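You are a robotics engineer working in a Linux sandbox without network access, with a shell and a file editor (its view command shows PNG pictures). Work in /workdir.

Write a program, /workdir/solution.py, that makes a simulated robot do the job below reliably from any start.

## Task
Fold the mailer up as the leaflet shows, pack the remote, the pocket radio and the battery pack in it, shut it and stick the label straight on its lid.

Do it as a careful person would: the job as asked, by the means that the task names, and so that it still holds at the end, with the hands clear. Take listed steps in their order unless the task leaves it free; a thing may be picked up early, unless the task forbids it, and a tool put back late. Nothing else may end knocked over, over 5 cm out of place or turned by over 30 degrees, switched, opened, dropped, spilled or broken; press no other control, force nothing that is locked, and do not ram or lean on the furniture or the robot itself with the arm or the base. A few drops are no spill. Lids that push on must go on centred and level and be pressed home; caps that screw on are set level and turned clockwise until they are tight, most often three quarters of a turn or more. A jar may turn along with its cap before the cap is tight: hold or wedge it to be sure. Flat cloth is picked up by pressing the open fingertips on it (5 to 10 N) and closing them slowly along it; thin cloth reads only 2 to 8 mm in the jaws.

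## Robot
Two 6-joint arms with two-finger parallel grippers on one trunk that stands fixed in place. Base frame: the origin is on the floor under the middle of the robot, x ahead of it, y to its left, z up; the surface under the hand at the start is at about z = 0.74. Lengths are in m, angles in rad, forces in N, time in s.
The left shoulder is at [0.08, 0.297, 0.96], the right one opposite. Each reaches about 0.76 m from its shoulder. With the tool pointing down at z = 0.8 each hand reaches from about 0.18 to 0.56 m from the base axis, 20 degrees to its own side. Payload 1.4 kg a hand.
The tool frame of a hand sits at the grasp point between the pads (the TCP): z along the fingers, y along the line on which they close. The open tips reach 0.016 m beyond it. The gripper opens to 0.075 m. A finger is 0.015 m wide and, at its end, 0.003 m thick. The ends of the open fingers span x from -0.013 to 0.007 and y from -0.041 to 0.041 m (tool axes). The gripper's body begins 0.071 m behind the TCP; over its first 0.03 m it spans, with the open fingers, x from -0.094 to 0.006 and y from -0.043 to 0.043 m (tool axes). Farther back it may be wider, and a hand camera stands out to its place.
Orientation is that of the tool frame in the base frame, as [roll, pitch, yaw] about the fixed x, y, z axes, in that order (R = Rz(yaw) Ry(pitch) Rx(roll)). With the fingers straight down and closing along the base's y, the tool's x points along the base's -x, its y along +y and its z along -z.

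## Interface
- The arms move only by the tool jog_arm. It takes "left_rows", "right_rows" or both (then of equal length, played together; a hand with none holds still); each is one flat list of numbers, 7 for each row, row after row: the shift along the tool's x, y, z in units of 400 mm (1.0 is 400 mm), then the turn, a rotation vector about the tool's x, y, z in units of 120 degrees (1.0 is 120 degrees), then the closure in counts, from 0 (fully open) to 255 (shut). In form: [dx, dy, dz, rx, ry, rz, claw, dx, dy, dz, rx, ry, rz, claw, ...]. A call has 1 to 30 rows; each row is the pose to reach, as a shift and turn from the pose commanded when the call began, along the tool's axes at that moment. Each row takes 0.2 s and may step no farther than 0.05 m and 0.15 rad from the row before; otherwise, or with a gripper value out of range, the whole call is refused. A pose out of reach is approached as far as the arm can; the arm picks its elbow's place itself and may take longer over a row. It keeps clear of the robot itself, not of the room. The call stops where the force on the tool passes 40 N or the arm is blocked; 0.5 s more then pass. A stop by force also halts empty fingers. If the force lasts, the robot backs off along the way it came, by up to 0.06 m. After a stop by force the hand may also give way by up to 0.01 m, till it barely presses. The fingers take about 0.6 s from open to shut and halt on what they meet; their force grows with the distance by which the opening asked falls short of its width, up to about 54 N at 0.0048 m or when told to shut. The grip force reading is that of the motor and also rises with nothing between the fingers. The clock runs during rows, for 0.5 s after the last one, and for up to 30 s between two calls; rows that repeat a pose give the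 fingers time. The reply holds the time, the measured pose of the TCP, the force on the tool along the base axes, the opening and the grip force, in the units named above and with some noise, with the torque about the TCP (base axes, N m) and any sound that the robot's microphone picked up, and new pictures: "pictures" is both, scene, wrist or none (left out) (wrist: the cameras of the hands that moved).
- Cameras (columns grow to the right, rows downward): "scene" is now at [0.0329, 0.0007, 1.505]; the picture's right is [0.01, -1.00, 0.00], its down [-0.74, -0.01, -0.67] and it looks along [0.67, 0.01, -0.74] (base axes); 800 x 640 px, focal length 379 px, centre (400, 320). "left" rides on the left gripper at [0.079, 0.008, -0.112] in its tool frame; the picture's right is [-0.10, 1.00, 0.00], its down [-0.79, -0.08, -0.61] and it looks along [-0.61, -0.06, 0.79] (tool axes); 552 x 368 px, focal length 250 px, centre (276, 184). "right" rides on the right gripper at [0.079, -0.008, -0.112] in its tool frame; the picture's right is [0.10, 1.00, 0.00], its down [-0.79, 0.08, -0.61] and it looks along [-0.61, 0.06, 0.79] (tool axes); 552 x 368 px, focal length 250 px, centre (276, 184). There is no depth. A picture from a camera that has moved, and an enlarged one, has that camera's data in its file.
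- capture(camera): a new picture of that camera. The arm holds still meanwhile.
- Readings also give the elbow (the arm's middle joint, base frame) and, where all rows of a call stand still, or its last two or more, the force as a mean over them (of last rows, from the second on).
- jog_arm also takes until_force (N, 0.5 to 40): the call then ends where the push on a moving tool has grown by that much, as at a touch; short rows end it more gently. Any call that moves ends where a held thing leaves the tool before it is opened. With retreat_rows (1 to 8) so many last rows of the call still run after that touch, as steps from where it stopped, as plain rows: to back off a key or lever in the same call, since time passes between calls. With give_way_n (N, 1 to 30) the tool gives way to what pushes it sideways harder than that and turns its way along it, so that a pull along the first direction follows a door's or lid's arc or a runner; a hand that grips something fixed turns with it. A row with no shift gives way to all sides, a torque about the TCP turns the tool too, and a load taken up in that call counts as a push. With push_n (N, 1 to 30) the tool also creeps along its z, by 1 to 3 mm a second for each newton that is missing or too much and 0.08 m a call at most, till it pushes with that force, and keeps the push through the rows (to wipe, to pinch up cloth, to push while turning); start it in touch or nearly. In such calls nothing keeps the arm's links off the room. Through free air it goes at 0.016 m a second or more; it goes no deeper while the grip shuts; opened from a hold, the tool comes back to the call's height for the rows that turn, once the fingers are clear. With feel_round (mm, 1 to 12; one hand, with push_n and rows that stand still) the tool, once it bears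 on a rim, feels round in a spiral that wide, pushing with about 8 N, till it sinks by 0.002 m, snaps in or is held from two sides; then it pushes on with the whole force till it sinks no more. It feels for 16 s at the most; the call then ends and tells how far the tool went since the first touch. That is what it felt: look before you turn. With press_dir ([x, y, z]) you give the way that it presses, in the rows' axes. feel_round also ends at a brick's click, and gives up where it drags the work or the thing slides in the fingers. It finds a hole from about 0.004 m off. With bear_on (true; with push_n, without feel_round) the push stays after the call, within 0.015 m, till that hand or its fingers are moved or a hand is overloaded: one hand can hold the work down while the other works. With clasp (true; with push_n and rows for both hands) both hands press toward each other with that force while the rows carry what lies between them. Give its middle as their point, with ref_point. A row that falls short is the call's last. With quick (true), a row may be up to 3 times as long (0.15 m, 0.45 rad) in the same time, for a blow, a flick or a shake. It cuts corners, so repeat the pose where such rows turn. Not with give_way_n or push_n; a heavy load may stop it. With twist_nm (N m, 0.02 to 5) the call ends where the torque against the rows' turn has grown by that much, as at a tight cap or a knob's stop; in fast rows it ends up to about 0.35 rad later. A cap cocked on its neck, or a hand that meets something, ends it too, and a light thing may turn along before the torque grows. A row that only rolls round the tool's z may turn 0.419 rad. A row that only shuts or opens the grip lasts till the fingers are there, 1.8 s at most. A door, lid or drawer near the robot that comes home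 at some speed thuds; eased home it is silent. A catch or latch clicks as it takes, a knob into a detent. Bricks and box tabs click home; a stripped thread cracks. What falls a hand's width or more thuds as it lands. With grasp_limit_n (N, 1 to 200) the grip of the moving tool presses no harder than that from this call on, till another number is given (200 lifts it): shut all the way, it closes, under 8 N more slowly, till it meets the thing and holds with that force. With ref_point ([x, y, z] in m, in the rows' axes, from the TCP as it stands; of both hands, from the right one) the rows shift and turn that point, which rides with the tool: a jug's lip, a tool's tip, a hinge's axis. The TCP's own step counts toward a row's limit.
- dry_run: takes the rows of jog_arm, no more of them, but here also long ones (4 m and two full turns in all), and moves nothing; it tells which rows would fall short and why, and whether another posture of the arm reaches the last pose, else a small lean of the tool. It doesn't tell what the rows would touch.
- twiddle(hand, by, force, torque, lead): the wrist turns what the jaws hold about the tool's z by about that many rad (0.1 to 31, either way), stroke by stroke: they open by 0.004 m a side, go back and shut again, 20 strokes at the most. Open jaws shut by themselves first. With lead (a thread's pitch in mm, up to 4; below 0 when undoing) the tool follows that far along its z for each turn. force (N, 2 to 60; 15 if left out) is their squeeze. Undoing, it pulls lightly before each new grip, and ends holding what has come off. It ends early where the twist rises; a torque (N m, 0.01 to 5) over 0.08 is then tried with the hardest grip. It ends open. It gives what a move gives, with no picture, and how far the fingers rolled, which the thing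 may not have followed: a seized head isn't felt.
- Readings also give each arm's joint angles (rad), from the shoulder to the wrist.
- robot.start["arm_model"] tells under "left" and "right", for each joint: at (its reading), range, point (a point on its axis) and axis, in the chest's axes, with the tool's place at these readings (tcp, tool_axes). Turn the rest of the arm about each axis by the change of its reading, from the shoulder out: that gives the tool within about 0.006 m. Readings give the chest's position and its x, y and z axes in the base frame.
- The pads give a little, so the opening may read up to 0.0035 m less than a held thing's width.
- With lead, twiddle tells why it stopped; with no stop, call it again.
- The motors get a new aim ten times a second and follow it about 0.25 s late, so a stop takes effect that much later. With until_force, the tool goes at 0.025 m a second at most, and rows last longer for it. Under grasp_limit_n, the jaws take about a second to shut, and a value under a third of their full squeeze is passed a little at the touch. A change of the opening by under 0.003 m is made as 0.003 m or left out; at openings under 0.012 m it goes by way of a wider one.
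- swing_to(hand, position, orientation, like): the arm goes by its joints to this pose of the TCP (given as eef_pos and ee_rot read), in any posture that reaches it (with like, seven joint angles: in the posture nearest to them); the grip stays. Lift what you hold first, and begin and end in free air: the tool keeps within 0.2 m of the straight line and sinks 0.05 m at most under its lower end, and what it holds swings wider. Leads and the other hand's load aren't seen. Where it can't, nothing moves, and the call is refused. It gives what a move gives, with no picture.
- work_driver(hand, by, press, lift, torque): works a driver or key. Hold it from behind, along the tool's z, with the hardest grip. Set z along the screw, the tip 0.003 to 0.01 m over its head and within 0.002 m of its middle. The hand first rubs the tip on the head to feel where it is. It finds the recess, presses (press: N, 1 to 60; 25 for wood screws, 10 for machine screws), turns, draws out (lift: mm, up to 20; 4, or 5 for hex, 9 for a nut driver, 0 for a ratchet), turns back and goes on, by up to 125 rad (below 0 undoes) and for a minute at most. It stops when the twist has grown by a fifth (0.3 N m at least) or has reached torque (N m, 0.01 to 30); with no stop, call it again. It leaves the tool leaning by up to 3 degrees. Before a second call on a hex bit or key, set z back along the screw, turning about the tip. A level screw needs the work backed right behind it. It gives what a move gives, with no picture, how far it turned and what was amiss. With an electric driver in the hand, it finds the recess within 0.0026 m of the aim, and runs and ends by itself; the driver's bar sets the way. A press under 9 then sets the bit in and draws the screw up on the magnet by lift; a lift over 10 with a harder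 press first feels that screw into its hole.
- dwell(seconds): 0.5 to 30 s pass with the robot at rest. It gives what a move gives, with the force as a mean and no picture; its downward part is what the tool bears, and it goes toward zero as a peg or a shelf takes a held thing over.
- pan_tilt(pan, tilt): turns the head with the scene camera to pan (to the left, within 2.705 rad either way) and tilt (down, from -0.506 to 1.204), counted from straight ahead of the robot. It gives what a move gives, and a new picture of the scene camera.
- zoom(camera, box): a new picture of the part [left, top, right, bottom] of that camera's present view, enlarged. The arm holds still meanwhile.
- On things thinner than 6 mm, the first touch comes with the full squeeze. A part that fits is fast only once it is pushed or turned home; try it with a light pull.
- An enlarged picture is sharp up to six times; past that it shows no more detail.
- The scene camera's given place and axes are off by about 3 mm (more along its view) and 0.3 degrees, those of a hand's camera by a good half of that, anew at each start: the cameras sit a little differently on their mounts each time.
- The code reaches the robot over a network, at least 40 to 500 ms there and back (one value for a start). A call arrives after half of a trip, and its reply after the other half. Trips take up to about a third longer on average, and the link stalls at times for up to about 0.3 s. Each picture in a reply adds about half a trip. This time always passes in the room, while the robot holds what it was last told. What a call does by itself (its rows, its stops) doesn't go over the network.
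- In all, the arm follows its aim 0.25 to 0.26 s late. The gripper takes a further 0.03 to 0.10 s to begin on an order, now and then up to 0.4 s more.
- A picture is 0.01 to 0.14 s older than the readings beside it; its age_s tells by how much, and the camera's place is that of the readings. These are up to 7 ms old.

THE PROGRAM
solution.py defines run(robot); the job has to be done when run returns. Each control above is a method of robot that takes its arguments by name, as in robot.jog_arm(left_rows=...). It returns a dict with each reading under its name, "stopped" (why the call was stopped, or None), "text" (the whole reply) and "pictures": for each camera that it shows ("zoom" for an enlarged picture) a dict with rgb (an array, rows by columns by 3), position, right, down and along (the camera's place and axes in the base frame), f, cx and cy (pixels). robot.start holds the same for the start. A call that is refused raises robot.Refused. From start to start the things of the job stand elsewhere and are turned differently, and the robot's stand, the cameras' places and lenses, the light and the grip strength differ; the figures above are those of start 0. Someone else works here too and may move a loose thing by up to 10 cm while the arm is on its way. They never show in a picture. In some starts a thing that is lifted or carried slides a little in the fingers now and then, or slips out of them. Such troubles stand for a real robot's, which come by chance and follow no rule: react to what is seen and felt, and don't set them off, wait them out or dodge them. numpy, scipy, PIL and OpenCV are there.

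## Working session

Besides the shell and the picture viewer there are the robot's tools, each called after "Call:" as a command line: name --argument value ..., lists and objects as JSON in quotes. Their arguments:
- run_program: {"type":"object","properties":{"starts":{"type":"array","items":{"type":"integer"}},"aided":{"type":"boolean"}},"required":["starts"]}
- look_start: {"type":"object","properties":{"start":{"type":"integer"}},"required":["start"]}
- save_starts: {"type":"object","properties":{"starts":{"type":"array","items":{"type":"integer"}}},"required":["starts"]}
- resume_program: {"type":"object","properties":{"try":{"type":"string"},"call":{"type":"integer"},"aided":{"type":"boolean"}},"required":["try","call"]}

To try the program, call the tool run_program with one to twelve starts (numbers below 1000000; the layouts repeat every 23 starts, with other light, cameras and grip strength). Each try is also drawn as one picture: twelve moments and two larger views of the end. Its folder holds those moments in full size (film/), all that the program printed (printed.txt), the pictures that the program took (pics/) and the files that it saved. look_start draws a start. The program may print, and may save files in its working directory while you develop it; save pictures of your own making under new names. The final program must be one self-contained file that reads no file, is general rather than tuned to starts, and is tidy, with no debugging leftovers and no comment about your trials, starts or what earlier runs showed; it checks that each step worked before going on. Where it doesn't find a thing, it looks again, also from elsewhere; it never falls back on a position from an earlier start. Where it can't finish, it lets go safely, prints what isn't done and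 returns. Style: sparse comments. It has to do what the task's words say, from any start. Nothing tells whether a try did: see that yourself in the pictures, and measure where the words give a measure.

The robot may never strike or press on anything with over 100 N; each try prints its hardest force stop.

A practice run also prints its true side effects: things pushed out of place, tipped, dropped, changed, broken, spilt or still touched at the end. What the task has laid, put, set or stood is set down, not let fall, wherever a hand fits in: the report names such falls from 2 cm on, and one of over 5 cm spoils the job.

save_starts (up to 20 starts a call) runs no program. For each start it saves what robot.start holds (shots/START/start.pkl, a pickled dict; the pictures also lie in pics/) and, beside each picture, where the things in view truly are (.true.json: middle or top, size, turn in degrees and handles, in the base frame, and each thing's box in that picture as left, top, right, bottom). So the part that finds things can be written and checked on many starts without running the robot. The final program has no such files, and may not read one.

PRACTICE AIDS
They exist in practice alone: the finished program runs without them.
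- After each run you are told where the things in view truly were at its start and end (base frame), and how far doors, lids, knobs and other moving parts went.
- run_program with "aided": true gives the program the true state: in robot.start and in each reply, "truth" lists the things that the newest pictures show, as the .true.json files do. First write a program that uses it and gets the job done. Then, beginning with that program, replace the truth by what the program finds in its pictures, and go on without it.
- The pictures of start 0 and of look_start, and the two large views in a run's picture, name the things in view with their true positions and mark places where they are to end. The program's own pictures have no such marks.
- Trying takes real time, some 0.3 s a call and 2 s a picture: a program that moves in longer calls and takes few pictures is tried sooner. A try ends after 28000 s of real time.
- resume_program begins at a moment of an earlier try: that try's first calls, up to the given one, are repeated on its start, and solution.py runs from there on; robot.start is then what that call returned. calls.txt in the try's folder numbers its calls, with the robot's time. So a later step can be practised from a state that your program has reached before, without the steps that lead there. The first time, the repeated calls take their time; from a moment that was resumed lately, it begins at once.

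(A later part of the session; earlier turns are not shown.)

```bash
cd /workdir && cat src/a_core.py src/b_model.py src/c_robot.py
```

```text
import numpy as np
import cv2
from scipy.optimize import least_squares
from scipy.spatial.transform import Rotation

HANDS = ('left', 'right')
UP = np.array([0.0, 0.0, 1.0])
rad = np.radians


def vec(*a):
    return np.array(a, float)


def sin(degrees):
    return np.sin(rad(degrees))


def cos(degrees):
    return np.cos(rad(degrees))


def unit(v):
    v = np.asarray(v, float)
    return v / np.linalg.norm(v)


def rot(v):
    return cv2.Rodrigues(np.asarray(v, float))[0]


def rotvec(R):
    return Rotation.from_matrix(R).as_rotvec()


def pose(R=np.eye(3), p=(0, 0, 0)):
    T = np.eye(4)
    T[:3, :3], T[:3, 3] = R, p
    return T


def inv(T):
    return pose(T[:3, :3].T, -T[:3, :3].T @ T[:3, 3])


def apply(T, P):
    return np.asarray(P, float) @ T[:3, :3].T + T[:3, 3]


def hinge(point, axis, angle):
    R = rot(np.asarray(axis, float) * angle)
    return pose(R, point - R @ point)


def blend(A, B, t):
    R = rot(rotvec(B[:3, :3] @ A[:3, :3].T) * t) @ A[:3, :3]
    return pose(R, A[:3, 3] + (B[:3, 3] - A[:3, 3]) * t)


def apart(A, B):
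    return np.linalg.norm(A[:3, 3] - B[:3, 3]), np.linalg.norm(rotvec(A[:3, :3].T @ B[:3, :3]))


def near_to(A, B, distance, degrees):
    return max(np.divide(apart(A, B), (distance, rad(degrees)))) < 1


def wrap(a, period=2 * np.pi):
    return (a + period / 2) % period - period / 2


def read_pose(reply, hand):
    return pose(Rotation.from_euler('xyz', reply[hand + '_ee_rot']).as_matrix(), reply[hand + '_eef_pos'])


class Chain:
    """Kinematics of one arm, in the base frame."""
    JOINTS = [0, 1, 3, 4, 5, 6]

    def __init__(self, start, hand):
        m = start['arm_model'][hand]
        chest = pose(np.array(start['chest axes']).T, start['chest position'])
        pick = lambda key: np.array(m[key], float)[self.JOINTS]
        self.at, self.range = pick('at'), pick('range')
        self.point = apply(chest, pick('point'))
        self.axis = np.array([unit(chest[:3, :3] @ a) for a in pick('axis')])
        self.tool = chest @ pose(Rotation.from_matrix(np.array(m['tool_axes']).T).as_matrix(), m['tcp'])

    def links(self, q):
        """How far each link has moved from where it was at the start; q may be a stack of postures."""
        twist = np.zeros((6, 4, 4))
        twist[:, :3, :3] = np.cross(np.eye(3), self.axis[:, None])
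        twist[:, :3, 3] = np.cross(self.point, self.axis)
        d = (q - self.at)[..., None, None]
        T = np.eye(4) + np.sin(d) * twist + (1 - np.cos(d)) * (twist @ twist)
        for k in range(1, 6):
            T[..., k, :, :] = T[..., k - 1, :, :] @ T[..., k, :, :]
        return T

    def frames(self, q):
        T = self.links(q)
        points = (T[..., :3, :3] @ self.point[..., None])[..., 0] + T[..., :3, 3]
        return T[..., 5, :, :] @ self.tool, points, (T[..., :3, :3] @ self.axis[..., None])[..., 0]

    def solve(self, goal, q, margin=0.0, offset=0.0):
        lo, hi = self.range[:, 0] + margin + offset, self.range[:, 1] - margin + offset
        shape, goal = goal.shape[:-2], goal.reshape(-1, 4, 4)
        q = np.clip(np.broadcast_to(q, shape + (6,)), lo, hi).reshape(-1, 6)
        miss, open_ = np.zeros(len(q)), np.arange(len(q))
        for _ in range(30):
            T, points, axes = self.frames(q[open_])
            e = np.c_[goal[open_, :3, 3] - T[:, :3, 3], 0.2 * rotvec(goal[open_, :3, :3] @ T[:, :3, :3].transpose(0, 2, 1))]
            miss[open_] = np.linalg.norm(e, axis=1)
            J = np.concatenate([np.cross(axes, T[:, None, :3, 3] - points), 0.2 * axes], 2)
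            step = np.linalg.solve(J @ J.transpose(0, 2, 1) + 2e-5 * np.eye(6), J @ e[..., None])[..., 0]
            q[open_] = np.clip(q[open_] + step * 0.4 / np.maximum(np.abs(step).max(1, keepdims=True), 0.4), lo, hi)
            open_ = open_[miss[open_] > 1e-4]
            if not len(open_):
                break
        return q.reshape(shape + (6,)), miss.reshape(shape)


# ---------------------------------------------------------------- the mailer
CARD = 0.003


def mirrored(half):
    return half + [(-x, y) for x, y in half[::-1]]


def make_panels():
    """name: (parent, point on the crease, axis, outline), in the flat blank's frame (lid toward +y)."""
    notch = [(10.2 * np.cos(a), -129.3 + 10.2 * np.sin(a)) for a in rad([75, 45, 20, 0])]
    round_ = [(65.5 + 22 * np.cos(a), 291 + 22 * np.sin(a)) for a in rad([0, 22, 45, 68, 90])]
    ear = [(100, 67.5), (157, 67.5), (160.4, 71), (160.4, 110.8), (134, 124.8), (100, 127.2)]
    wing = [(92.3, 131.4), (104.7, 134), (117.8, 142), (130, 155), (140, 170), (148, 184.5), (148, 227), (92.3, 246.7)]
    table = {
        'base': (None, (0, 0), (1, 0), mirrored([(103.2, -64), (103.2, 64)])),
        'front': ('base', (0, -64), (-1, 0), mirrored(notch + [(100, -129.3), (100, -64)])),
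        'back': ('base', (0, 64), (1, 0), mirrored([(100, 64), (100, 129.2)])),
        'lid': ('back', (0, 129.2), (1, 0), mirrored([(92.3, 129.2), (92.3, 253.3)])),
        'flap': ('lid', (0, 253.3), (1, 0), mirrored([(87.5, 253.3)] + round_))}
    for side, s in (('L', -1), ('R', 1)):
        for name, parent, x, outline in (
                ('fear', 'front', 100, [(x, -y) for x, y in ear[::-1]]),
                ('bear', 'back', 100, ear),
                ('wing', 'lid', 92.3, wing),
                ('outer', 'base', 103.2, [(103.2, -65.5), (168.2, -65.5), (168.2, 65.5), (103.2, 65.5)]),
                ('top', 'outer' + side, 168.2, [(168.2, -61.5), (175, -61.4), (175, 61.4), (168.2, 61.5)]),
                ('inner', 'top' + side, 175, [(175, -61.4), (238.6, -58.5), (238.6, 58.5), (175, 61.4)])):
            table[name + side] = (parent, (s * x, 0), (0, -s), [(s * a, b) for a, b in outline[::s]])
    return {n: (p, vec(*c, 500 * CARD) / 1000, vec(*a, 0), np.array(o) / 1000) for n, (p, c, a, o) in table.items()}


PANELS = make_panels()


def panel_frames(B, angles):
    F = {}
    for name, (parent, point, axis, _) in PANELS.items():
        F[name] = B if parent is None else F[parent] @ hinge(point, axis, rad(angles.get(name, 0.0)))
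    return F


def inside(poly, P):
    a, b = poly, np.roll(poly, -1, 0)
    x, y = P[:, :1], P[:, 1:2]
    with np.errstate(divide='ignore', invalid='ignore'):
        cross = ((a[:, 1] > y) != (b[:, 1] > y)) & (x < a[:, 0] + (y - a[:, 1]) * (b[:, 0] - a[:, 0]) / (b[:, 1] - a[:, 1]))
    return cross.sum(1) % 2 == 1


def make_rims(step=0.005):
    """Per panel: points along its outline, their outward normals, and whether the rim is a cut edge."""
    rims = {}
    for name, (_, _, _, poly) in PANELS.items():
        P, N = [], []
        for a, b in zip(poly, np.roll(poly, -1, 0)):
            n = max(1, int(np.linalg.norm(b - a) / step))
            P += [a + (b - a) * (i + 0.5) / n for i in range(n)]
            N += [unit([b[1] - a[1], a[0] - b[0]])] * n
        P, N = np.array(P), np.array(N)
        cut = ~np.any([inside(o[3], P + 0.001 * N) for o in PANELS.values()], 0)
        rims[name] = (np.c_[P, np.zeros(len(P))], np.c_[N, np.zeros(len(P))], cut)
    return rims


RIMS = make_rims()


class View:
    """A picture and its camera."""

    def __init__(self, pic, T=None):
        self.rgb, self.f, self.c = pic['rgb'], pic['f'], vec(pic['cx'] - 0.5, pic['cy'] - 0.5)
        R = Rotation.from_matrix(np.array([pic['right'], pic['down'], pic['along']]).T).as_matrix()
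        self.T = pose(R, pic['position']) if T is None else T
        self.h, self.w = self.rgb.shape[:2]

    def project(self, P, T=None):
        Q = apply(inv(self.T if T is None else T), P)
        return Q[..., :2] / np.maximum(Q[..., 2:], 0.01) * self.f + self.c

    def on_plane(self, uv, z):
        uv = np.asarray(uv, float)
        d = np.concatenate([(uv - self.c) / self.f, np.ones(uv.shape[:-1] + (1,))], -1) @ self.T[:3, :3].T
        return self.T[:3, 3] + d * (z - self.T[2, 3]) / d[..., 2:]

    def sample(self, image, uv):
        uv = uv.astype(np.float32)
        return cv2.remap(image, uv[..., 0], uv[..., 1], cv2.INTER_LINEAR, borderMode=cv2.BORDER_REPLICATE)


def panel_blocks(B, angles, skip=()):
    """Thin blocks that cover the panels; a wing takes two."""
    blocks = []
    for name, T in panel_frames(B, angles).items():
        if name in skip:
            continue
        outline = PANELS[name][3]
        wing = name.startswith('wing')
        for part in (outline[abs(outline[:, 0]) < 0.12], outline[outline[:, 1] > 0.16]) if wing else [outline]:
            blocks.append((T @ pose(p=(*(part.max(0) + part.min(0)) / 2, CARD / 2)), vec(*np.ptp(part, axis=0) / 2, CARD / 2)))
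    return blocks


# ---------------------------------------------------------------- the robot
TABLE = 0.74
TIP = 0.016
OPEN, SHUT = 0, 255
STIFFNESS = vec(80, 80, 80, 15, 10, 10)
LAG = vec(2.8, 6.0, 5.0, 2.6, 3.6, 3.8) / 1000


class Trouble(Exception):
    pass


def claw_for(gap):
    return float(np.clip(255 * (1 - gap / 0.075), 0, 255))


def gap_for(claw):
    return 0.075 * (1 - claw / SHUT)


def tool_at(tip, along, x_hint):
    """Tool pose with the shut fingertips at tip, the fingers along `along` and the camera toward x_hint."""
    z = unit(along)
    x = unit(x_hint - z * (z @ x_hint))
    return pose(np.array([x, np.cross(z, x), z]).T, tip - TIP * z)


def heading(azimuth, tilt):
    """Unit vector that leans from straight down by tilt toward azimuth (degrees)."""
    a, t = rad(azimuth), rad(tilt)
    return vec(np.sin(t) * np.cos(a), np.sin(t) * np.sin(a), -np.cos(t))


def shifted(T, d):
    return pose(T[:3, :3], T[:3, 3] + d)


def touching(T, normal):
    """Back a pose off a face, so that a corner of the shut fingertips is on it rather than their middle."""
    return shifted(T, -normal * (abs(normal @ T[:3, :2]) @ vec(0.0065, 0.0025)))


def hand_hulls(gap):
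    """Convex pieces of the gripper, in the tool frame."""
    def slabs(*cuts):
        return np.array([(x, y, z) for z, xs, ys in cuts for x in xs for y in ys]) / 1000
    h, out = 500 * gap, []
    for s in (-1, 1):
        cuts = [(15, (-6, 6.5), (s * h, s * (h + 2.5))), (-15, (-35, 7), (s * h, s * (h + 8))),
                (-58, (-78, 7), (s * (h + 3), s * (h + 27))), (-76, (-94, 7), (s * (h + 3), s * (h + 27)))]
        out += [slabs(*cuts[:2]), slabs(*cuts[1:])]
    return out + [slabs((-68, (-94, 7), (-45, 45)), (-98, (-94, 7), (-45, 45))),
                  slabs((-98, (-92, -15), (-29, 29)), (-160, (-73, -15), (-29, 29))),
                  slabs((-117, (-15, 75), (-12, 12)), (-127, (-15, 75), (-12, 12))),
                  slabs((-104, (72, 100), (-20, 20)), (-136, (72, 100), (-20, 20)))]


# Balls that cover an arm stretched ahead: link, x, z, radius (mm).
STRETCHED = vec(0, 0, np.pi / 2, 0, np.pi / 2, 0)
ARM_BALLS = np.array([(2, 80, 1224, 55), (2, 135, 1275, 40), (2, 190, 1284, 36), (2, 245, 1284, 36), (2, 295, 1284, 38),
                      (2, 338, 1277, 47), (3, 366, 1313, 35), (3, 399, 1345, 42), (4, 408, 1284, 36), (5, 445, 1284, 32)])


FINGER_BALLS = [(x, y, z, r, room) for xs, y, z, r, room in (
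    ((-3, 3.5), 1.5, 12, 3.5, -99), ((-13, 3), 2.5, 2, 4, -99), ((-26, -12, 2.5), 4, -12, 5, -3), ((-39, -20, 0), 7, -28, 7.5, 0),
    ((-55, -30, -4), 12, -47, 11, 4), ((-76, -42, -6), 15, -66, 13, 8)) for x in xs]
BODY_BALLS = ([(x, y, -83, 16, 8) for x in (-80, -55, -31, -7) for y in (-31, 31)] + [(-44, 0, -120, 30, 8)]
              + [(x, 0, -120, r, 8) for x, r in ((5, 13), (30, 12), (55, 12), (86, 22))])
# The clearance that each ball should have while the fingertips work.
ROOM = np.array([12] * len(ARM_BALLS) + [b[4] for b in BODY_BALLS + 2 * FINGER_BALLS]) / 1000


def hand_balls(gap):
    fingers = [(x, s * (500 * gap + y), z, r) for s in (-1, 1) for x, y, z, r, _ in FINGER_BALLS]
    return np.array([b[:4] for b in BODY_BALLS] + fingers) / 1000


def balls_at(T, points, radius):
    return np.c_[apply(T, points), np.broadcast_to(radius, len(points))]


def gap_to_balls(A, B):
    """For each ball of A, the gap to the nearest ball of B."""
    B = B.reshape(-1, 4)
    d = (A[..., :3] ** 2).sum(-1)[..., None] + (B[:, :3] ** 2).sum(1) - 2 * A[..., :3] @ B[:, :3].T
    return (np.sqrt(np.maximum(d, 0)) - B[:, 3]).min(-1) - A[..., 3]


def gap_to_blocks(A, blocks):
    """For each ball, the gap to the nearest block; a block is (pose, half sizes)."""
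    gap = np.full(A.shape[:-1], np.inf)
    for T, half in blocks:
        d = abs((A[..., :3] - T[:3, 3]) @ T[:3, :3]) - half
        gap = np.minimum(gap, np.sqrt((np.maximum(d, 0) ** 2).sum(-1)) + np.minimum(d.max(-1), 0))
    return gap - A[..., 3]


# The table and the robot's own stand.
FIXED = [(pose(p=middle), vec(1, 1, 1)) for middle in ((0.5, 0, TABLE - 1), (0.175 - 1, 0, 0.872 - 1))]


class Arm:
    """One arm, with a model of how its true pose differs from its readings."""

    def __init__(self, start, hand):
        self.hand, self.side = hand, 1 if hand == 'left' else -1
        self.chain = Chain(start, hand)
        self.error = np.zeros(12)
        self.q = self.chain.at
        self.order = read_pose(start, hand)
        self.lead = np.zeros(6)
        self.claw = claw_for(start[hand + '_finger_gap'])
        self.mount = inv(self.order) @ View(start['pictures'][hand]).T
        self.camera, self.sights, self.fingertips, self.table = self.mount, [], [], None
        self.load, self.trim, self.adrift = np.zeros((0, 4)), np.zeros(3), False
        self.read(start)
        self.aim_q = self.q

    def read(self, reply):
        seed = np.array(reply[self.hand + '_joint angles'])[Chain.JOINTS]
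        self.q = self.chain.solve(read_pose(reply, self.hand), seed, -0.1)[0]
        self.gap, self.force = reply[self.hand + '_finger_gap'], np.array(reply[self.hand + '_wrist_force'])

    def stand(self, e):
        return pose(rot(e[:3]), e[3:6] + self.chain.point[0] - rot(e[:3]) @ self.chain.point[0])

    def true(self, q, e=None):
        e = self.error if e is None else e
        return self.stand(e) @ self.chain.frames(q + e[6:12])[0]

    def joints_for(self, T, seed, margin=0.02):
        off = self.error[6:12]
        q, miss = self.chain.solve(inv(self.stand(self.error)) @ T, seed + off, margin, off)
        return q - off, miss

    def jacobian(self, q, point):
        _, points, axes = self.chain.frames(q + self.error[6:])
        return np.cross(axes, point - points).T

    def pressing(self, T, force, point=None):
        """The aim with which the soft joints hold the tool at T while it exerts this force."""
        q = self.joints_for(T, self.aim_q)[0]
        give = self.jacobian(q, apply(T, [0, 0, TIP]) if point is None else point).T @ force / STIFFNESS
        # An aim too far from the hand would count as a blocked arm.
        give /= max(1, *np.divide(apart(self.true(q), self.true(q + give)), (0.105, 0.32)))
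        return self.true(np.clip(q + give, self.chain.range[:, 0] + 0.025, self.chain.range[:, 1] - 0.025))

    def trimmed(self, T, force):
        """The same, with as much of the trim as is in reach."""
        aims = np.array([shifted(self.pressing(T, force), share * self.trim) for share in (1, 0.7, 0.4, 0)])
        q, miss = self.joints_for(aims, self.aim_q)
        return aims[np.argmax((miss < 0.001) & (q[:, 2] > 0.3) | [False, False, False, True])]

    def balls(self, q, gap):
        """Middles and radii of balls that cover the arm and hand."""
        home, hand = self.chain.links(STRETCHED), np.vstack([hand_balls(gap), self.load])
        P = np.vstack([[apply(inv(home[k]), vec(x, 300 * self.side, z) / 1000) for k, x, z, _ in ARM_BALLS], apply(self.chain.tool, hand[:, :3])])
        T = (self.stand(self.error) @ self.chain.links(q + self.error[6:]))[..., np.r_[ARM_BALLS[:, 0], [5] * len(hand)], :3, :]
        out = np.empty(T.shape[:-2] + (4,))
        out[..., :3], out[..., 3] = np.einsum('...ij,...j', T, np.c_[P, np.ones(len(P))]), np.r_[ARM_BALLS[:, 3] / 1000, hand[:, 3]]
        return out

    def slack(self, q):
        """How far the nearest joint is from its limit; a nearly straight elbow counts as a limit."""
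        return np.minimum(q - self.chain.range[:, 0] - [0, 0, 0.35, 0, 0, 0], self.chain.range[:, 1] - q).min(-1)

    @property
    def now(self):
        return self.true(self.q)

    @property
    def aim(self):
        return self.true(self.aim_q)

    @property
    def tip(self):
        return apply(self.now, [0, 0, TIP])

    def calibrate(self):
        """Fit the error model, and the camera's place on the hand, to the camera poses seen so far."""
        spread = np.r_[[0.015] * 3, [0.015] * 3, 0.008, 0.008, 0.008, 0.08, 0.008, 0.08]

        def misfit(x):
            camera = self.mount @ pose(rot(x[12:15]), x[15:])
            out = [x[:12] / spread, x[12:15] / 0.003, x[15:] / 0.002]
            for point, ray in self.fingertips:
                seen = apply(inv(camera), point)
                out.append((seen[:2] / seen[2] - ray) / 0.002)
            for q, T, W in self.sights:
                D = inv(T) @ self.true(q, x) @ camera
                out.append(W @ np.r_[rotvec(D[:3, :3]), D[:3, 3]])
            return np.concatenate(out)
        fit = least_squares(misfit, np.r_[self.error, np.zeros(6)], loss='soft_l1', f_scale=2.0)
        self.error = fit.x[:12]
        self.camera = self.mount @ pose(rot(fit.x[12:15]), fit.x[15:])
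        return fit.fun[18 + 2 * len(self.fingertips):].reshape(-1, 6)


class Robot:
    def __init__(self, robot):
        self.robot, self.calls = robot, 0
        self.left, self.right = (Arm(robot.start, h) for h in HANDS)
        self.arms = (self.left, self.right)
        self.head_fix, self.table = np.eye(4), None
        self.head = View(robot.start['pictures']['scene'])
        self.clicks, self.moved, self.aims = 0, (), {}

    def call(self, name, **args):
        self.calls += 1
        self.reply = getattr(self.robot, name)(**args)
        self.odd(name)
        self.clicks += sum(line.count('click') for line in self.reply['text'].split('\n') if line.startswith('heard'))
        if 'left_eef_pos' in self.reply:
            for arm in self.arms:
                arm.read(self.reply)
        return self.reply

    def odd(self, name):
        lines = [l for l in self.reply['text'].split('\n') if l and not l.startswith(('clock', 'left_', 'right_', 'chest', 'head pan', 'left joints', 'right joints', 'stops so far', 'taken', 'hardest press')) and 'cx and cy' not in l]
        if lines:
            print('  !', self.calls, name, lines)

    def swing(self, arm, q):
        """Command a posture outright, after rows have fallen short and left the commanded pose unknown."""
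        P = arm.chain.frames(q)[0]
        try:
            self.call('swing_to', hand=arm.hand, position=P[:3, 3].tolist(), orientation=Rotation.from_matrix(P[:3, :3]).as_euler('xyz').tolist(),
                      like=np.insert(q, 2, 0).tolist())
            arm.aim_q, arm.order, arm.lead, arm.adrift = q, P, np.zeros(6), False
        except self.robot.Refused:
            arm.adrift = True

    def turn_head(self, target):
        d = target - self.head.T[:3, 3]
        tilt = min(1.2, np.arctan2(-d[2], np.hypot(d[0], d[1])))
        self.head = View(self.call('pan_tilt', pan=float(np.arctan2(d[1], d[0])), tilt=float(tilt))['pictures']['scene'])
        return self.head

    def overview(self, points=None, margin=0.1):
        """A picture of the head camera, enlarged round the given points."""
        if points is None:
            view = View(self.call('capture', camera='scene')['pictures']['scene'])
        else:
            uv = self.head.project(points, self.head_fix @ self.head.T)
            middle, size = (uv.max(0) + uv.min(0)) / 2, np.ptp(uv, axis=0) * (1 + 2 * margin)
            half = np.clip(max(size[0] / 10, size[1] / 8), 13.4, 79) * vec(5, 4)
            middle = np.clip(middle, half, vec(self.head.w, self.head.h) - half)
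            view = View(self.call('zoom', camera='scene', box=[int(round(b)) for b in np.r_[middle - half, middle + half]])['pictures']['zoom'])
        view.T, view.table = self.head_fix @ self.head.T, self.table
        return view

    def hand_view(self, arm, reply=None):
        reply = reply or self.call('capture', camera=arm.hand)
        view = View(reply['pictures'][arm.hand], arm.now @ arm.camera)
        view.table = arm.table
        return view

    def play(self, plans, pictures='none', heed_slips=False, **options):
        """Run rows given per arm as lists of (joint angles, claw)."""
        count, self.moved = max(len(p) for p in plans.values()), tuple(a.hand for a in plans)
        size = -(-count // -(-count // 30))
        for first in range(0, count, size):
            args = {}
            for arm, plan in plans.items():
                rows, origin = [], inv(arm.order)
                for i in range(first, min(count, first + size)):
                    q, arm.claw = plan[min(i, len(plan) - 1)]
                    arm.lead = np.clip(arm.lead + (q - arm.aim_q) / 0.004, -1, 1)
                    arm.aim_q, arm.order = q, arm.chain.frames(q + LAG * arm.lead)[0]
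                    D = origin @ arm.order
                    rows += [*(D[:3, 3] / 0.4), *(rotvec(D[:3, :3]) / rad(120)), arm.claw]
                args[arm.hand + '_rows'] = [float(r) for r in rows]
            reply = self.call('jog_arm', pictures=pictures if first + size >= count else 'none', **args, **options)
            if reply['stopped']:
                aims = {a: [(a.aim_q, a.claw)] for a in self.arms}
                for arm in self.arms:
                    arm.aim_q, arm.order, arm.lead, arm.adrift = arm.q, arm.chain.frames(arm.q)[0], np.zeros(6), False
                if 'held thing left' not in reply['stopped']:
                    self.aims = {a.hand: aim for a, aim in aims.items() if a not in plans}
                    raise Trouble('a hand met something')
                if heed_slips:
                    return reply
                row = first + int(reply['stopped'].split()[3])
                rest = {a: p[min(row, len(p) - 1):] for a, p in plans.items()}
                self.glide({**aims, **{a: p[:1] for a, p in rest.items()}})
                return self.play(rest, pictures, **options)
            short = [a for a in plans if a.hand + ' hand out of reach' in reply['text']]
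            for arm in short:
                self.swing(arm, arm.q)
            if short:
                break
        return reply

    def move(self, ways, speed=0.15, rest=0, **options):
        """Move along straight pieces. ways: per arm a list of poses, or of (pose, claw); the lists run in step."""
        ways = {a: [w if isinstance(w, tuple) else (w, None) for w in (way if isinstance(way, list) else [way])]
                for a, way in ways.items()}
        plans = {a: [(a.aim_q, a.claw)] for a in ways}
        for k in range(max(len(w) for w in ways.values())):
            legs, n = {}, 1
            for arm, way in ways.items():
                q, claw = plans[arm][-1]
                here = arm.true(q)
                goal, new = way[k] if k < len(way) else (here, None)
                d, a = apart(here, goal)
                n = max(n, int(np.ceil(max(d / (0.2 * speed), a / min(0.11, 1.3 * speed)) - 1e-6)))
                legs[arm] = here, goal, claw, claw if new is None else new
            for arm, (here, goal, claw, new) in legs.items():
                for i in range(1, n + 1):
                    q, miss = arm.joints_for(blend(here, goal, i / n), plans[arm][-1][0])
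                    self.note_miss(arm, miss, k)
                    plans[arm].append((q, claw + (new - claw) * i / n))
        return self.play({a: p[1:] + [p[-1]] * rest for a, p in plans.items()}, **options)

    def note_miss(self, arm, miss, k):
        if miss > 0.008:
            raise Trouble(f'a pose is out of the {arm.hand} arm\'s reach ({k}, {miss:.3f})')

    def glide(self, routes, **options):
        """Move by the joints. routes: per arm a list of (posture, claw)."""
        plans = {}
        for arm, route in routes.items():
            plan = [(arm.aim_q, arm.claw)]
            for goal, claw in route:
                n = max(1, int(abs(claw - plan[-1][1]) / 80))
                while True:
                    Q = np.linspace(plan[-1][0], goal, n + 1)
                    T = arm.true(Q)
                    worst = max(max(np.divide(apart(A, B), (0.04, 0.12))) for A, B in zip(T, T[1:]))
                    if worst <= 1:
                        break
                    n = max(n + 1, int(n * worst))
                plan += list(zip(Q, np.linspace(plan[-1][1], claw, n + 1)))[1:]
            plans[arm] = plan[1:]
        return self.play(plans, **options)

    def travel(self, goals, **options):
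        """Move by the joints, through free air."""
        routes = {}
        for arm, goal in goals.items():
            goal, claw = goal if isinstance(goal, tuple) else (goal, arm.claw)
            q, miss = arm.joints_for(goal, arm.chain.at)
            self.note_miss(arm, miss, -1)
            routes[arm] = [(q, claw)]
        return self.glide(routes, **options)

    def wait(self, seconds):
        self.call('dwell', seconds=seconds)

    def grip(self, claws, **options):
        return self.play({a: [(a.aim_q, c)] for a, c in claws.items()}, **options)

    def steer(self, goals, gain=0.8, others=None, **options):
        """Move hands to their (pose, force); what the fingertips then lack is added to their next aims. The gain may be a matrix."""
        self.move({**{a: a.trimmed(T, force) for a, (T, force) in goals.items()}, **(others or {})}, **options)
        for arm, (T, _) in goals.items():
            arm.trim = np.clip(arm.trim + np.dot(gain, apply(T, [0, 0, TIP]) - arm.tip), -0.025, 0.025)

    def settle(self, goals, within=0.001, tries=3):
        """Trim the aim until the hands are at their goals."""
        for _ in range(tries):
            ways = {}
            for arm, goal in goals.items():
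                e = apply(goal, [0, 0, TIP]) - arm.tip
                if np.linalg.norm(e) > within:
                    ways[arm] = shifted(arm.aim, 0.7 * e * min(1, 0.01 / np.linalg.norm(e)))
            if not ways:
                return
            self.move(ways)
```

```bash
cd /workdir && cat src/g_fold.py
```

```text
# ---------------------------------------------------------------- holding the mailer
def side_of(job, arm):
    """The sign of the mailer's x on this arm's side, and the letter of the panels there."""
    return (-1, 'L') if arm is job.left else (1, 'R')


def inward(job, arm, tip, azimuth, tilt, roll=0.0):
    """A pose written for the right hand; the left hand gets its mirror image."""
    if arm is job.left:
        return job.tool((-tip[0], tip[1], tip[2]), 180 - azimuth, tilt, -roll)
    return job.tool(tip, azimuth, tilt, roll)


def by_finger(job, T, gap, toward):
    """Shift a pose so that the open finger on the given side is where the shut tips were."""
    return shifted(T, -np.sign(T[:3, 1] @ job.way(*toward)) * gap / 2 * T[:3, 1])


def hold_down(job, arm, xs, ys, azimuths, avoid, states, claw=SHUT, tilts=(35, 20, 45, 10), rolls=(0, 180, -30, 30, -60, 60, -90, 90), first=None, z=CARD * 1000, force=17):
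    """Press the card on the table, clear of the other hand's stroke; that hand goes to `first` meanwhile."""
    def stroke(x, y, *turn):
        return [inward(job, arm, (x, y, z + 2), *turn)] * len(states)
    option, _ = choose(job, arm, stroke, (xs, ys, azimuths, tilts, rolls), states, gap_for(claw), avoid, 'a place to hold the mailer')
    arm.held = stroke(*option)[0]
    go_both(job, {arm: (shifted(arm.held, 0.025 * UP), claw), **({other(job, arm): first} if first else {})})
    job.bot.move({arm: [shifted(arm.held, h * UP) for h in (0.008, 0.003, -0.001)] + [arm.pressing(arm.held, -f * UP) for f in (2.5, 4, force)]}, speed=0.1)
    say(job, arm, 'hold')


def let_go(job, arm, lift=0.025):
    job.bot.move({arm: [arm.held, shifted(arm.held, lift * UP)]})


def clamp_pose(job, arm, out, z, stands):
    """Once the box stands, the hand stays above what lies in it and off the lid's folds."""
    return inward(job, arm, (52, -64 - out, max(z, 35 + z / 2)), 180, 42) if stands else inward(job, arm, (20, -64 - out, z), 180, 30)


def clamp(job, arm):
    """Take the front wall by its faces, stand it upright and press it on the table."""
    stands = 'front' in job.locked
    out, gap = (0, 0.026) if stands else (33 * cos(job.angles['front']), 0.075)
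    go(job, arm, clamp_pose(job, arm, out, 85, stands), claw_for(gap))
    job.bot.move({arm: [clamp_pose(job, arm, out, 14, stands), (clamp_pose(job, arm, out, 11, stands), claw_for(min(gap, 0.045)))]})
    job.bot.move({arm: (clamp_pose(job, arm, 0, 10, stands), SHUT)}, speed=0.02, rest=6, grasp_limit_n=35)
    say(job, arm, f'clamped {arm.gap}')
    if not 0.0005 < arm.gap < 0.007:
        raise Trouble('the front wall is not in the fingers')
    arm.held, job.holder = shifted(clamp_pose(job, arm, 0, 10, stands), -0.004 * UP), arm
    job.bot.move({arm: arm.pressing(arm.held, -15 * UP)}, speed=0.1)
    job.angles['front'] = 89


def unclamp(job, arm):
    out, gap = (0, 0.026) if 'front' in job.locked else (0.008, 0.075)
    job.bot.move({arm: shifted(arm.held, 0.005 * UP)})
    job.bot.grip({arm: claw_for(gap)}, grasp_limit_n=200)
    job.holder = None
    job.bot.move({arm: [shifted(arm.held, job.way(0, -out, z)) for z in (0.014, 0.088 - job.tip_of(arm)[2] / 1000)]})


def hold_with(job, arm):
    """Have this hand, or none, hold the mailer."""
    if job.holder is arm:
        return
    job.free_view()
    if job.holder:
        unclamp(job, job.holder)
        job.free_view()
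        job.look()
    if arm:
        clamp(job, arm)
        job.look()


def carry(job, arm, goal):
    """A hand takes the box to a new place and presses it down there."""
    for _ in range(3):
        if near_to(job.B, goal, 0.015, 3.5):
            return
        hold_with(job, arm)
        job.free_view()
        step = goal @ inv(job.B)
        way = [shifted(T, 0.008 * UP) for T in (arm.held, step @ arm.held)]
        arm.held, job.B = step @ arm.held, goal
        job.bot.move({arm: way + [arm.held]}, speed=0.1)
        if arm.gap < 0.0005:
            raise Trouble('the mailer slipped out of the fingers')
        job.bot.move({arm: arm.pressing(arm.held, -14 * UP)}, speed=0.1)
        say(job, arm, 'carried')
        job.look()


# ---------------------------------------------------------------- folding
def front_edge(angle):
    return vec(-64 - 65.3 * cos(angle), 65.3 * sin(angle))


def by_corner(job, T, gap, point, lean):
    """Lean a pose sideways, and shift it so that its nearer finger stands on the point with its lower corner."""
    R = rot(job.way(0, rad(lean), 0)) @ T[:3, :3]
    return pose(R, job.at(*point) + 0.0062 * abs(R[2, 0]) * UP - R @ vec(0, -np.sign(R[:, 1] @ job.way(0, 1, 0)) * gap / 2, TIP))


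def front_pad(job, arm, angle, tilt, x, lean):
    """One open finger lies against the front wall's edge, its tip reaching under the wall."""
    s, slope = side_of(job, arm)[0], min(tilt, 90 - angle)
    y, z = front_edge(angle) + 14 * vec(sin(slope), -cos(slope))
    return by_corner(job, inward(job, arm, (0, 0, 0), 90, tilt, -90), 0.075, (s * (x - 6), y, max(z, 5)), s * lean)


def front_push(job, arm, angle, *option):
    """The aim that drives the wall on; while the edge rides on the pad it is also pushed toward its crease."""
    along, across = np.interp(angle, (10, 25, 60, 140), (1, 7, 7, 5)), np.interp(angle, (10, 18, 35, 55), (2, 5, 5, 0))
    force = job.way(0, along * sin(angle) + across * cos(angle), along * cos(angle) - across * sin(angle))
    return arm.pressing(front_pad(job, arm, angle, *option), force, job.at(side_of(job, arm)[0] * option[1], *front_edge(angle)))


def crease_front(job):
    """One finger presses the base while the other draws the front wall's edge up."""
    bot, arm = job.bot, job.left if job.B[1, 3] > 0.04 else job.right
    s, edge = side_of(job, arm)[0], front_edge(job.angles['front'])[0]
    # Leaning inward the pad bites a flat edge best; leaning outward the wrist turns farther.
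    first = 22 if job.angles['front'] > 7 else (-10, -10, 0, -15, -5)[job.tries % 5]

    def pinch(x, y, z, tilt, lean=first):
        return by_corner(job, inward(job, arm, (0, 0, 0), 90, tilt, -90), arm.gap, (s * x, y, z), s * lean)

    def near_pad():
        return apply(inv(job.B) @ arm.now, [0, -np.sign(arm.now[:3, 1] @ job.way(0, 1, 0)) * arm.gap / 2, TIP]) * [1000 * s, 1000, 1000]

    def follow_pad():
        job.B = shifted(job.B, job.way(0, near_pad()[1] - edge, 0) / 1000)

    def turned(angle, lean):
        return hinge(job.at(0, -64, 1.5), job.way(-1, 0, 0), rad(angle)) @ pinch(x, edge, 0, 3, lean)

    def lifted(angle, lean=first):
        return arm.pressing(turned(angle, lean), job.way(0, 3, -20), job.at(s * x, -60, 3))
    go(job, other(job, arm), rest_pose(other(job, arm)))
    go(job, arm, pinch(30, -137, 35, 8), OPEN)
    bot.move({arm: pinch(30, -137, 6, 8)})
    bot.settle({arm: pinch(30, -137, 6, 8)}, 0.002, 1)
    bot.move({arm: arm.pressing(pinch(30, -137, 0, 8), -1.5 * UP, job.at(s * 30, -137, 0))}, speed=0.04, rest=1)
    say(job, arm, f'down {first} {near_pad()}')
    for ahead in (3, 8, 13, 18):
        bot.move({arm: arm.pressing(pinch(38 + ahead, edge + ahead, 0, 8), job.way(1.5 * s, 1.5, -1.5), job.at(s * 41, edge, 0))}, speed=0.04)
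        if near_pad()[1] > edge + 1.5:
            break
    follow_pad()
    x = near_pad()[0]
    bot.move({arm: [arm.pressing(pinch(x, edge, 0, 3), job.way(0, 0.5, -4)), lifted(0)]}, speed=0.06, grasp_limit_n=28)
    bot.move({arm: (lifted(0), claw_for(0.065))}, rest=2)
    say(job, arm, f'squeezed {arm.gap} {bot.reply[arm.hand + "_gripper_force"]} {near_pad()}')
    follow_pad()
    last = next((a for a in range(48, 24, -2) if arm.slack(arm.joints_for(turned(a, 22), arm.q, -0.3)[0]) > 0.12), 24)
    rows = list(zip((7, *np.linspace(14, last, 6)), (first, *np.linspace(first, 22, 6)), (0.062, 0.059, *[0.057] * 5)))
    for part in (rows[:3], rows[3:5], rows[5:]):
        bot.move({arm: [(lifted(angle, lean), claw_for(gap)) for angle, lean, gap in part]}, speed=0.075, heed_slips=True)
        say(job, arm, f'lifted {part[-1][0]:.0f} {arm.gap} {bot.reply[arm.hand + "_gripper_force"]} {near_pad()}')
        if bot.reply['stopped'] or arm.gap < 0.058:
            break
    bot.wait(4)
    say(job, arm, f'waited {arm.gap}')
    bot.move({arm: (shifted(arm.now, 0.002 * UP), claw_for(0.057))})
    bot.grip({arm: OPEN}, grasp_limit_n=200)
    bot.move({arm: [shifted(arm.aim, job.way(0, -0.012, 0.015)), pinch(x, -150, 70, 0, 10)]})
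    job.look(front=26)


def need_front_crease(job):
    if job.angles['front'] < 12:
        crease_front(job)
    if job.angles['front'] < 9:
        raise Trouble('the front wall lies flat')


def behind_back(x, angle, r, out=0):
    """A point on the outer face of the back wall and lid, r from the crease."""
    return x, 64 + r * cos(angle) + out * sin(angle), r * sin(angle) - out * cos(angle)


def raise_back(job):
    """The right hand rocks the blank on its front crease; the left gets under the lid's wing and lifts."""
    bot, left, right = job.bot, job.left, job.right

    def pad(angle, azimuth, twist, x=-120):
        return by_finger(job, job.tool(behind_back(x, angle, 150), azimuth, 60 + min(angle, 30) / 4, twist * angle - 90), 0.075, (0, 0, -1))
    need_front_crease(job)
    low = np.clip(job.angles['front'] / 3, 5, 11)
    arc = (low, 20, 35, 60, 80, 95)
    option, swept = choose(job, left, lambda *o: [pad(a, *o) for a in arc] + [shifted(pad(low, *o, -175), 0.02 * UP), pad(32, *o, -185)],
                           ((25, 30, 20, 35, 42), (0.4, 0.3, 0.5, 0.2, 0)), [{'back': a + 9} for a in arc], 0.075, name='the lid')
    right.held = job.tool((30, -110, 5), 90, 0, -90)
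    go_both(job, {left: (shifted(pad(low, *option, -175), 0.02 * UP), OPEN), right: (shifted(right.held, 0.05 * UP), SHUT)})
    bot.move({right: [shifted(right.held, 0.007 * UP), right.pressing(right.held, -6 * UP)]}, speed=0.1)
    say(job, right, 'seesaw')
    bot.move({left: [pad(low, *option, -175), pad(low, *option)]})
    let_go(job, right, 0.06)
    say(job, left, 'under')
    hold_down(job, right, (0, 20, 40), (25, 18), (160, 140, 180, 120), swept, [{'back': a + 5} for a in arc])
    bot.move({left: [left.pressing(pad(a, *option), job.way(1, 0, 0) + 3 * job.normal('back', back=a)) for a in (18, 30, 45, 60, 75, 85, 95)]}, speed=0.1)
    say(job, left, 'lifted')
    bot.wait(3)
    bot.move({left: [pad(a, *option) for a in (75, 60, 45, 35)] + [pad(32, *option, -185)]})
    let_go(job, right)
    job.angles['wingL'] += 8
    job.look(back=48)


def overfold_back(job):
    """Draw the lid over by its far end, where that takes little force; slide down to the back wall and press that till its crease has set."""
    bot, left, right = job.bot, job.left, job.right
    start = job.angles['back'] - 12
    slopes = np.maximum((start, start + 22, 82, 105, 135, 128, 128), start + 12 * np.arange(7).clip(0, 3))

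    def at(k, *values):
        return np.interp(k, range(7), values)

    def radius(k):
        return at(k, 140, 150, 205, 210, 200, 130, 56)

    def tip(k, turn, tilt, roll, angle=None):
        point = behind_back(at(k, -120, -112, -66, -62, -55, -40, -25), angle or at(k, *slopes), radius(k), 3)
        return job.tool(point, at(k, 22, 15, 0, -8, -15, -20, -25) + turn, at(k, 58, 58, tilt, tilt - 4, tilt - 12, 38, 30), at(k, -90, -90, *[roll] * 5))

    def press(k, force, angle=None, drag=0.0):
        slope = angle or at(k, *slopes)
        return tip(k, *option, angle), force * (job.normal('back', back=slope) + drag * job.normal('back', back=slope + 90))

    def reached():
        _, y, z = job.tip_of(left) - vec(0, 64, 1.5)
        return np.hypot(y, z), 180 - np.degrees(np.arctan2(z, -y) - np.arcsin(4 / max(np.hypot(y, z), 20)))
    ks, after = np.arange(0, 6.1, 0.5), ((6, 153), (6, 140), (5.5, 125), (4.8, 110), (3.6, 95), (2.6, 82))
    states = [{'back': max(start + 12, at(k, *slopes) + 3)} for k in ks] + [{'back': min(angle + 6, 153)} for _, angle in after]
    option, swept = choose(job, left, lambda *o: [tip(k, *o) for k in ks] + [tip(k, *o, angle) for k, angle in after],
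                           ((0, 8, -8, 16, -16), (58, 50, 65), (-90, -60, -120, -30)), states, name='the lid')
    hold_down(job, right, (205, 195), (10, -10), (180, 165, 195, 150), swept, states[:-5], OPEN, (35, 20, 10, 42), (0, 180),
              first=(shifted(tip(0, *option), job.way(-0.05, 0, 0)), SHUT))
    bot.move({left: [left.pressing(*press(k, min(k, 2))) for k in ks[:9]]}, speed=0.12)
    say(job, left, f'over {reached()}')
    for k in (4.4, 4.85, 5.2, 5.5, 5.7, 5.9, 6, 6, 6, 6):
        bot.steer({left: press(k, 450 / radius(k), drag=0.6)}, speed=0.08)
        say(job, left, f'slide {radius(k):.0f} {_f(reached())} trim {_f(left.trim * 1e3)}')
        if k == 6 and reached()[0] < 61:
            break
    for angle in (140, 150, 156, 156, 156, 156):
        bot.steer({left: press(6, 9, angle)}, 0.6, speed=0.05, rest=5 * (angle > 150))
        say(job, left, f'pressed {_f(reached())} trim {_f(left.trim * 1e3)}')
    bot.move({left: [tip(k, *option, angle) for k, angle in after[1:]]})
    let_go(job, right)
    job.look(back=92, bearL=-30, bearR=-30, lid=0, front=job.angles['front'])
    if job.angles['front'] < 38:
        raise_front(job, left, 1)


def raise_front(job, arm, passes):
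    """One open finger gets under the creased front wall and pushes it over."""
    bot, holder = job.bot, other(job, arm)
    need_front_crease(job)
    for last, ys, gap in ((86, (-8, 0), 0.075), (140, (25, 32), 0.045))[:passes]:
        arc = np.linspace(job.angles['front'] - 6, last, 6)
        states = [{'front': a + 3} for a in arc]
        option, swept = choose(job, arm, lambda *o: [front_pad(job, arm, a, *o) for a in arc], ((20, 15, 10, 25), (35, 20, 50), (20, 12)), states, 0.075, name='the front wall')
        hold_down(job, holder, (30, 50, 70), ys, (180,), swept, states, claw_for(gap), (35, 28, 42, 20), (0, 180),
                  first=(shifted(front_pad(job, arm, arc[0], *option), job.way(0, -0.015, 0.003)), OPEN))
        bot.move({arm: front_pad(job, arm, arc[0], *option), holder: holder.pressing(holder.held, job.way(0, -3, -17))})
        bot.move({arm: [front_push(job, arm, a, *option) for a in np.linspace(arc[0], last, 11)[1:]]}, speed=0.1)
        say(job, arm, f'front {last}')
        bot.wait(4)
        bot.move({arm: [front_pad(job, arm, a, *option) for a in np.linspace(last - 10, 0.55 * last - 18, 5)]})
        let_go(job, holder)
        job.look(front=0.55 * last)


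def fold_ear(job, arm, kind):
    s, letter = side_of(job, arm)
    ear, t = kind + letter, -1 if kind == 'fear' else 1

    def tip(angle, first, last, tilt, roll):
        point = job.on(ear, s * 145, t * 90, -4, **{ear: angle}) * [s, 1, 1]
        return inward(job, arm, point, 180 + t * np.interp(angle, (0, 150), (first, last)), tilt, roll)
    first = min(job.angles.get(ear, 0), 0) - 25
    arc, holder = np.linspace(first, 145, 15), other(job, arm)
    option, _ = choose(job, arm, lambda *o: [tip(a, *o) for a in arc], ((40, 25, 10, -5), (-20, -35, 0, -50), (45, 35, 55, 63), (90, 45, 0, 135, 180)),
                       [{ear: max(a, first + 25)} for a in arc], 0, holder.balls(holder.q, 0), 'an ear')
    go(job, arm, tip(first, *option), SHUT)
    job.bot.move({arm: [arm.pressing(tip(a, *option), (3.5 - a / 100) * job.normal(ear, **{ear: a})) for a in np.linspace(first + 30, 148 + 4 * t, 10)]}, speed=0.12)
    say(job, arm, ear)
    job.bot.wait(5)
    job.bot.move({arm: [tip(a, *option) for a in (135, 120, 100, 80, 60, 45)]})
    job.look(**{ear: 80})


def lean_back(job, arm, panel, angle, force):
    """Push the lid away from the robot, out of the hands' way; `panel` is the one whose crease gives."""
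    holder, first = other(job, arm), job.angles.get(panel, 0) + 7

    def tip(a, azimuth, tilt, roll):
        return inward(job, arm, job.on('lid', 70, 225, 6, **{panel: a}), azimuth, tilt, roll)
    arc = np.linspace(first, angle, 4)
    option, _ = choose(job, arm, lambda *o: [tip(a, *o) for a in arc], ((115, 100, 130), (55, 45, 65), (90, 0, -90, 45)),
                       [{panel: a - 3} for a in arc], 0, holder.balls(holder.q, 0), 'the lid')
    go(job, arm, tip(first, *option), SHUT)
    job.bot.move({arm: [arm.pressing(tip(a, *option), -force * job.normal('lid', **{panel: a})) for a in arc[1:]]}, speed=0.1, rest=int(3 * force))
    say(job, arm, 'leant')
    job.bot.move({arm: [tip(a, *option) for a in arc[-2::-1]]})
    job.look(**{panel: 0.45 * angle + 0.55 * (first - 7)})


def stand_up(job, arm, panel, angle, rests_at, seconds):
    """Push the lid forward from behind; `panel` is the one whose crease gives."""
    holder, first = other(job, arm), job.angles[panel] - 10

    def tip(a, azimuth, tilt, roll, x=75):
        return inward(job, arm, job.on('lid', x, 214, -3, **{panel: a}), azimuth, tilt, roll)
    option, _ = choose(job, arm, lambda *o: [tip(first, *o, 170), tip(first, *o), tip(angle, *o)], ((180, 195, 165), (50, 40, 60), (90, 45, 0)),
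                       [{}, {}, {panel: angle + 4}], 0, holder.balls(holder.q, 0), 'the lid')
    go(job, arm, tip(first, *option, 170), SHUT)
    job.bot.move({arm: [tip(a, *option) for a in np.linspace(first, angle, 4)]}, speed=0.1, rest=5 * seconds)
    say(job, arm, 'upright')
    job.bot.move({arm: [tip(first, *option), tip(first, *option, 170)]}, speed=0.1)
    job.look(**{panel: rests_at})


def side_pose(job, arm, tip, tilt, gap, y, lean):
    """The hand leans toward the robot, clear of the lid; `tip` is the inner fingertip."""
    T = inward(job, arm, (tip[0], y, tip[2]), 180, tilt, 90)
    T = hinge(apply(T, [0, 0, TIP]), job.way(1, 0, 0), rad(lean)) @ T
    return by_finger(job, T, gap, (-side_of(job, arm)[0], 0, 0))


def on_side(job, outer, rolled, r):
    """A point on the outer face of the side, r beyond the top of the outer wall."""
    return job.on('innerR' if r > 0 else 'outerR', 168 + r, 0, -3, outerR=outer, topR=min(rolled, 90), innerR=max(rolled - 90, 0))


def pushing(job, outer, rolled, r, tilt, gap, force):
    """A stage in which the inner fingertip pushes on the side; from the level position on it pushes straight down."""
    slope = outer + (min(rolled, 180 - outer) if r > 0 else 0)
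    return on_side(job, outer, rolled, r), tilt, gap, force * vec(-sin(slope), 0, cos(slope))


def propping(job, outer, tilt, gap, force):
    """A stage in which the outer fingertip pushes on the outer wall."""
    return on_side(job, outer, 0, -15) + 1000 * gap * vec(-cos(tilt), 0, sin(tilt)), tilt, gap, force * vec(-sin(outer), 0, cos(outer))


def side_row(job, arm, stage, place):
    tip, tilt, gap, force = stage
    return arm.pressing(side_pose(job, arm, tip, tilt, gap, *place), job.way(*force * [side_of(job, arm)[0], 1, 1])), claw_for(gap)


def side_place(job, arm, stages, state):
    letter, holder = side_of(job, arm)[1], other(job, arm)
    return choose(job, arm, lambda *place: [side_pose(job, arm, *stage[:3], *place) for stage in stages], ((-15, -25, -35), (12, 20, 28)),
                  [state] * len(stages), max(stage[2] for stage in stages), holder.balls(holder.q, 0), 'the side', [n + letter for n in ('outer', 'top', 'inner', 'fear', 'bear')])[0]


def crease_side(job, arm):
    """The clamp tips the box so that a finger gets under the side; the finger lifts the outer wall and folds its top over."""
    bot, holder = job.bot, other(job, arm)
    s, letter = side_of(job, arm)
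    lift = [pushing(job, a, 0, -18, 58 - a / 4, 0, 6) for a in (17, 25, 37, 45, 62, 70, 82, 90)]
    fold = [pushing(job, *p, 0, 5) for p in ((90, 5, 15, 35), (90, 10, 38, 32), (90, 35, 38, 25), (90, 60, 38, 20), (80, 85, 38, 20), (75, 95, 38, 20))]
    place = side_place(job, arm, [((245, 0, 10), 58, 0)] + lift[::7] + fold[1::2], {})

    def under(x, z):
        return side_pose(job, arm, (x, 0, z), 58, 0, *place)
    go(job, arm, under(260, 16), SHUT)
    bot.move({holder: [holder.held, hinge(job.at(-s * job.half_width(-s), 0, 0), job.way(0, -s, 0), np.arctan(58 / (238 + job.half_width(-s)))) @ holder.held]})
    say(job, holder, 'tilted')
    bot.move({arm: [under(245, 10), under(210, 10)]}, speed=0.08)
    bot.move({holder: [holder.held, holder.pressing(holder.held, -15 * UP)]}, speed=0.1)
    bot.move({arm: [arm.pressing(under(x, 10), job.way(-3 * s, 0, 3)) for x in (185, 165, 148)] + [side_row(job, arm, stage, place) for stage in lift]}, speed=0.09)
    say(job, arm, 'outer up')
    for stage in fold:
        bot.move({arm: side_row(job, arm, stage, place)}, speed=0.06)
    say(job, arm, 'fold')
    bot.wait(4)
    say(job, arm, 'held')
    bot.move({arm: [side_pose(job, arm, on_side(job, outer, rolled, 42), 35, 0, *place) for outer, rolled in ((60, 100), (54, 80), (48, 60), (42, 50))]})
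    job.look(**{'outer' + letter: 50, 'top' + letter: 60, 'inner' + letter: 10})


def roll_stages(job, outer, rolled):
    """Raising the outer wall and rolling the inner one down. The push is near the wall's top, so that its first crease gives."""
    if rolled < 78:
        rise = [pushing(job, *p) for p in ((outer - 8, rolled - 12, 27, 45, 0.05, 0), (outer + 5, rolled, 25, 42, 0.05, 2),
                                           (72, rolled / 2 + 45, 24, 32, 0.046, 3.5), (88, 90, 23, 24, 0.04, 6))]
    else:
        rise = [propping(job, *p) for p in ((outer - 14, 56, 0.07, 0), (outer + 10, 54, 0.066, 2), (78, 50, 0.058, 3), (92, 42, 0.046, 3), (92, 30, 0.034, 3))]
    return rise + [pushing(job, 90, *p) for p in ((105, 22, 20, 0.034, 8), (122, 22, 18, 0.032, 9), (135, 24, 12, 0.032, 10), (140, 42, 0, 0.04, 10))]


def latch_side(job, arm):
    """The open fingers straddle the side, roll the inner wall down and work its tabs into the slots."""
    bot, holder = job.bot, other(job, arm)
    s, letter = side_of(job, arm)
    shut, sprung = ({n + letter: a for n, a in zip(('outer', 'top', 'inner'), angles)} for angles in ((90, 85, 95), (52, 45, 50)))
    outer, top, inner = (job.angles[n] for n in shut)
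    if job.tries > 1 and job.locked and top + inner < 60:
        # The rising side may be catching on the lid's wing.
        lean_back(job, arm, 'lid', -30, 4)
    stages = roll_stages(job, min(outer, 60), top + inner)
    place = side_place(job, arm, stages[::2] + [((80, 0, 25), 0, 0.026)], {'back': 90})

    def astride(gap, z, middle=None):
        return side_pose(job, arm, (104.7 - 1000 * gap if middle is None else middle - 500 * gap, 0, z), 0, gap, *place)

    def squeeze(gap, z, force):
        bot.move({arm: (arm.pressing(astride(gap, z), -force * UP), claw_for(gap)), holder: holder.pressing(holder.held, -8 * UP)}, speed=0.04, rest=2)
        say(job, arm, f'gap {gap} {arm.gap} {bot.reply[arm.hand + "_gripper_force"]}')

    def work_tabs(gaps):
        """Squeeze and stroke the wall down till the tabs click; gives the wall's middle as the fingers feel it."""
        middle = 100
        for gap in gaps:
            if bot.clicks:
                break
            squeeze(0.014, 24, 0)
            squeeze(gap, 20, 4)
            middle = s * job.tip_of(arm)[0]
            squeeze(gap, 6, 9)
            bot.grip({arm: claw_for(0.014)})
        bot.move({arm: (astride(0.026, 14, 100), claw_for(0.026))}, speed=0.05)
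        bot.move({arm: astride(0.026, 95, 100)})
        job.look(failed=None if bot.clicks else sprung, back=90, **shut)
        return middle

    def press_top(middle):
        go(job, arm, astride(0.003, 88, middle), claw_for(0.003))
        bot.move({arm: astride(0.003, 76, middle)}, speed=0.06)
        bot.settle({arm: astride(0.003, 76, middle)}, 0.0015, 1)
        bot.move({arm: [arm.pressing(astride(0.003, 70, middle), -force * UP) for force in (2, 18)]}, speed=0.06, rest=4)
        say(job, arm, 'top pressed')
        bot.move({arm: [astride(0.003, z, middle) for z in (72, 95)]}, speed=0.1)
    middle = 100
    if outer < 80:
        bot.clicks = 0
        go(job, arm, *side_row(job, arm, stages[0], place))
        job.angles.update(shut)
        for stage in stages[1:]:
            bot.move({arm: side_row(job, arm, stage, place)}, speed=0.06, rest=10 * (stage is stages[-2]))
            say(job, arm, f'roll {_f(stage[0])}')
        for gap in (0.033, 0.026, 0.019):
            squeeze(gap, 20, 4)
            if FORCE_RETRY(job, arm, gap):
                bot.move({arm: (astride(0.06, 60, 100), claw_for(0.06))}, speed=0.08)
                bot.move({arm: astride(0.06, 120, 100)}, speed=0.08)
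                job.look(**sprung)
                job.angles['top' + letter] = min(job.angles['top' + letter], 70)
                return
        middle = work_tabs((0.0098, 0.009))
    for off in (-2, -5, 0):
        if bot.clicks or job.angles['outer' + letter] < 80:
            break
        job.angles.update(shut)
        press_top(np.clip(middle, 96, 104) + off)
        if not bot.clicks:
            go(job, arm, astride(0.026, 95, 100), claw_for(0.026))
            bot.move({arm: astride(0.026, 26, 100)}, speed=0.1)
            middle = work_tabs((0.0092, 0.0084))
    if bot.clicks and job.angles['outer' + letter] > 80:
        shut.update({'fear' + letter: 90, 'bear' + letter: 90})
        job.angles.update(shut, front=90, back=90)
        job.locked.update(shut, ['front', 'back'] * bool(job.locked))
    else:
        job.angles['top' + letter] = min(job.angles['top' + letter], 70)


def by_faces(job, panel, state, point, direction, flip, back=0):
    """The pose that holds a panel at `point`, the fingers lying in its plane along `direction` (degrees, flat blank)."""
    along = vec(cos(direction), sin(direction), 0)
    T = tool_at(vec(*point, 1.5) / 1000 - back * along, along, flip * np.cross(UP, along))
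    return panel_frames(job.B, {**job.angles, **state})[panel] @ T
```

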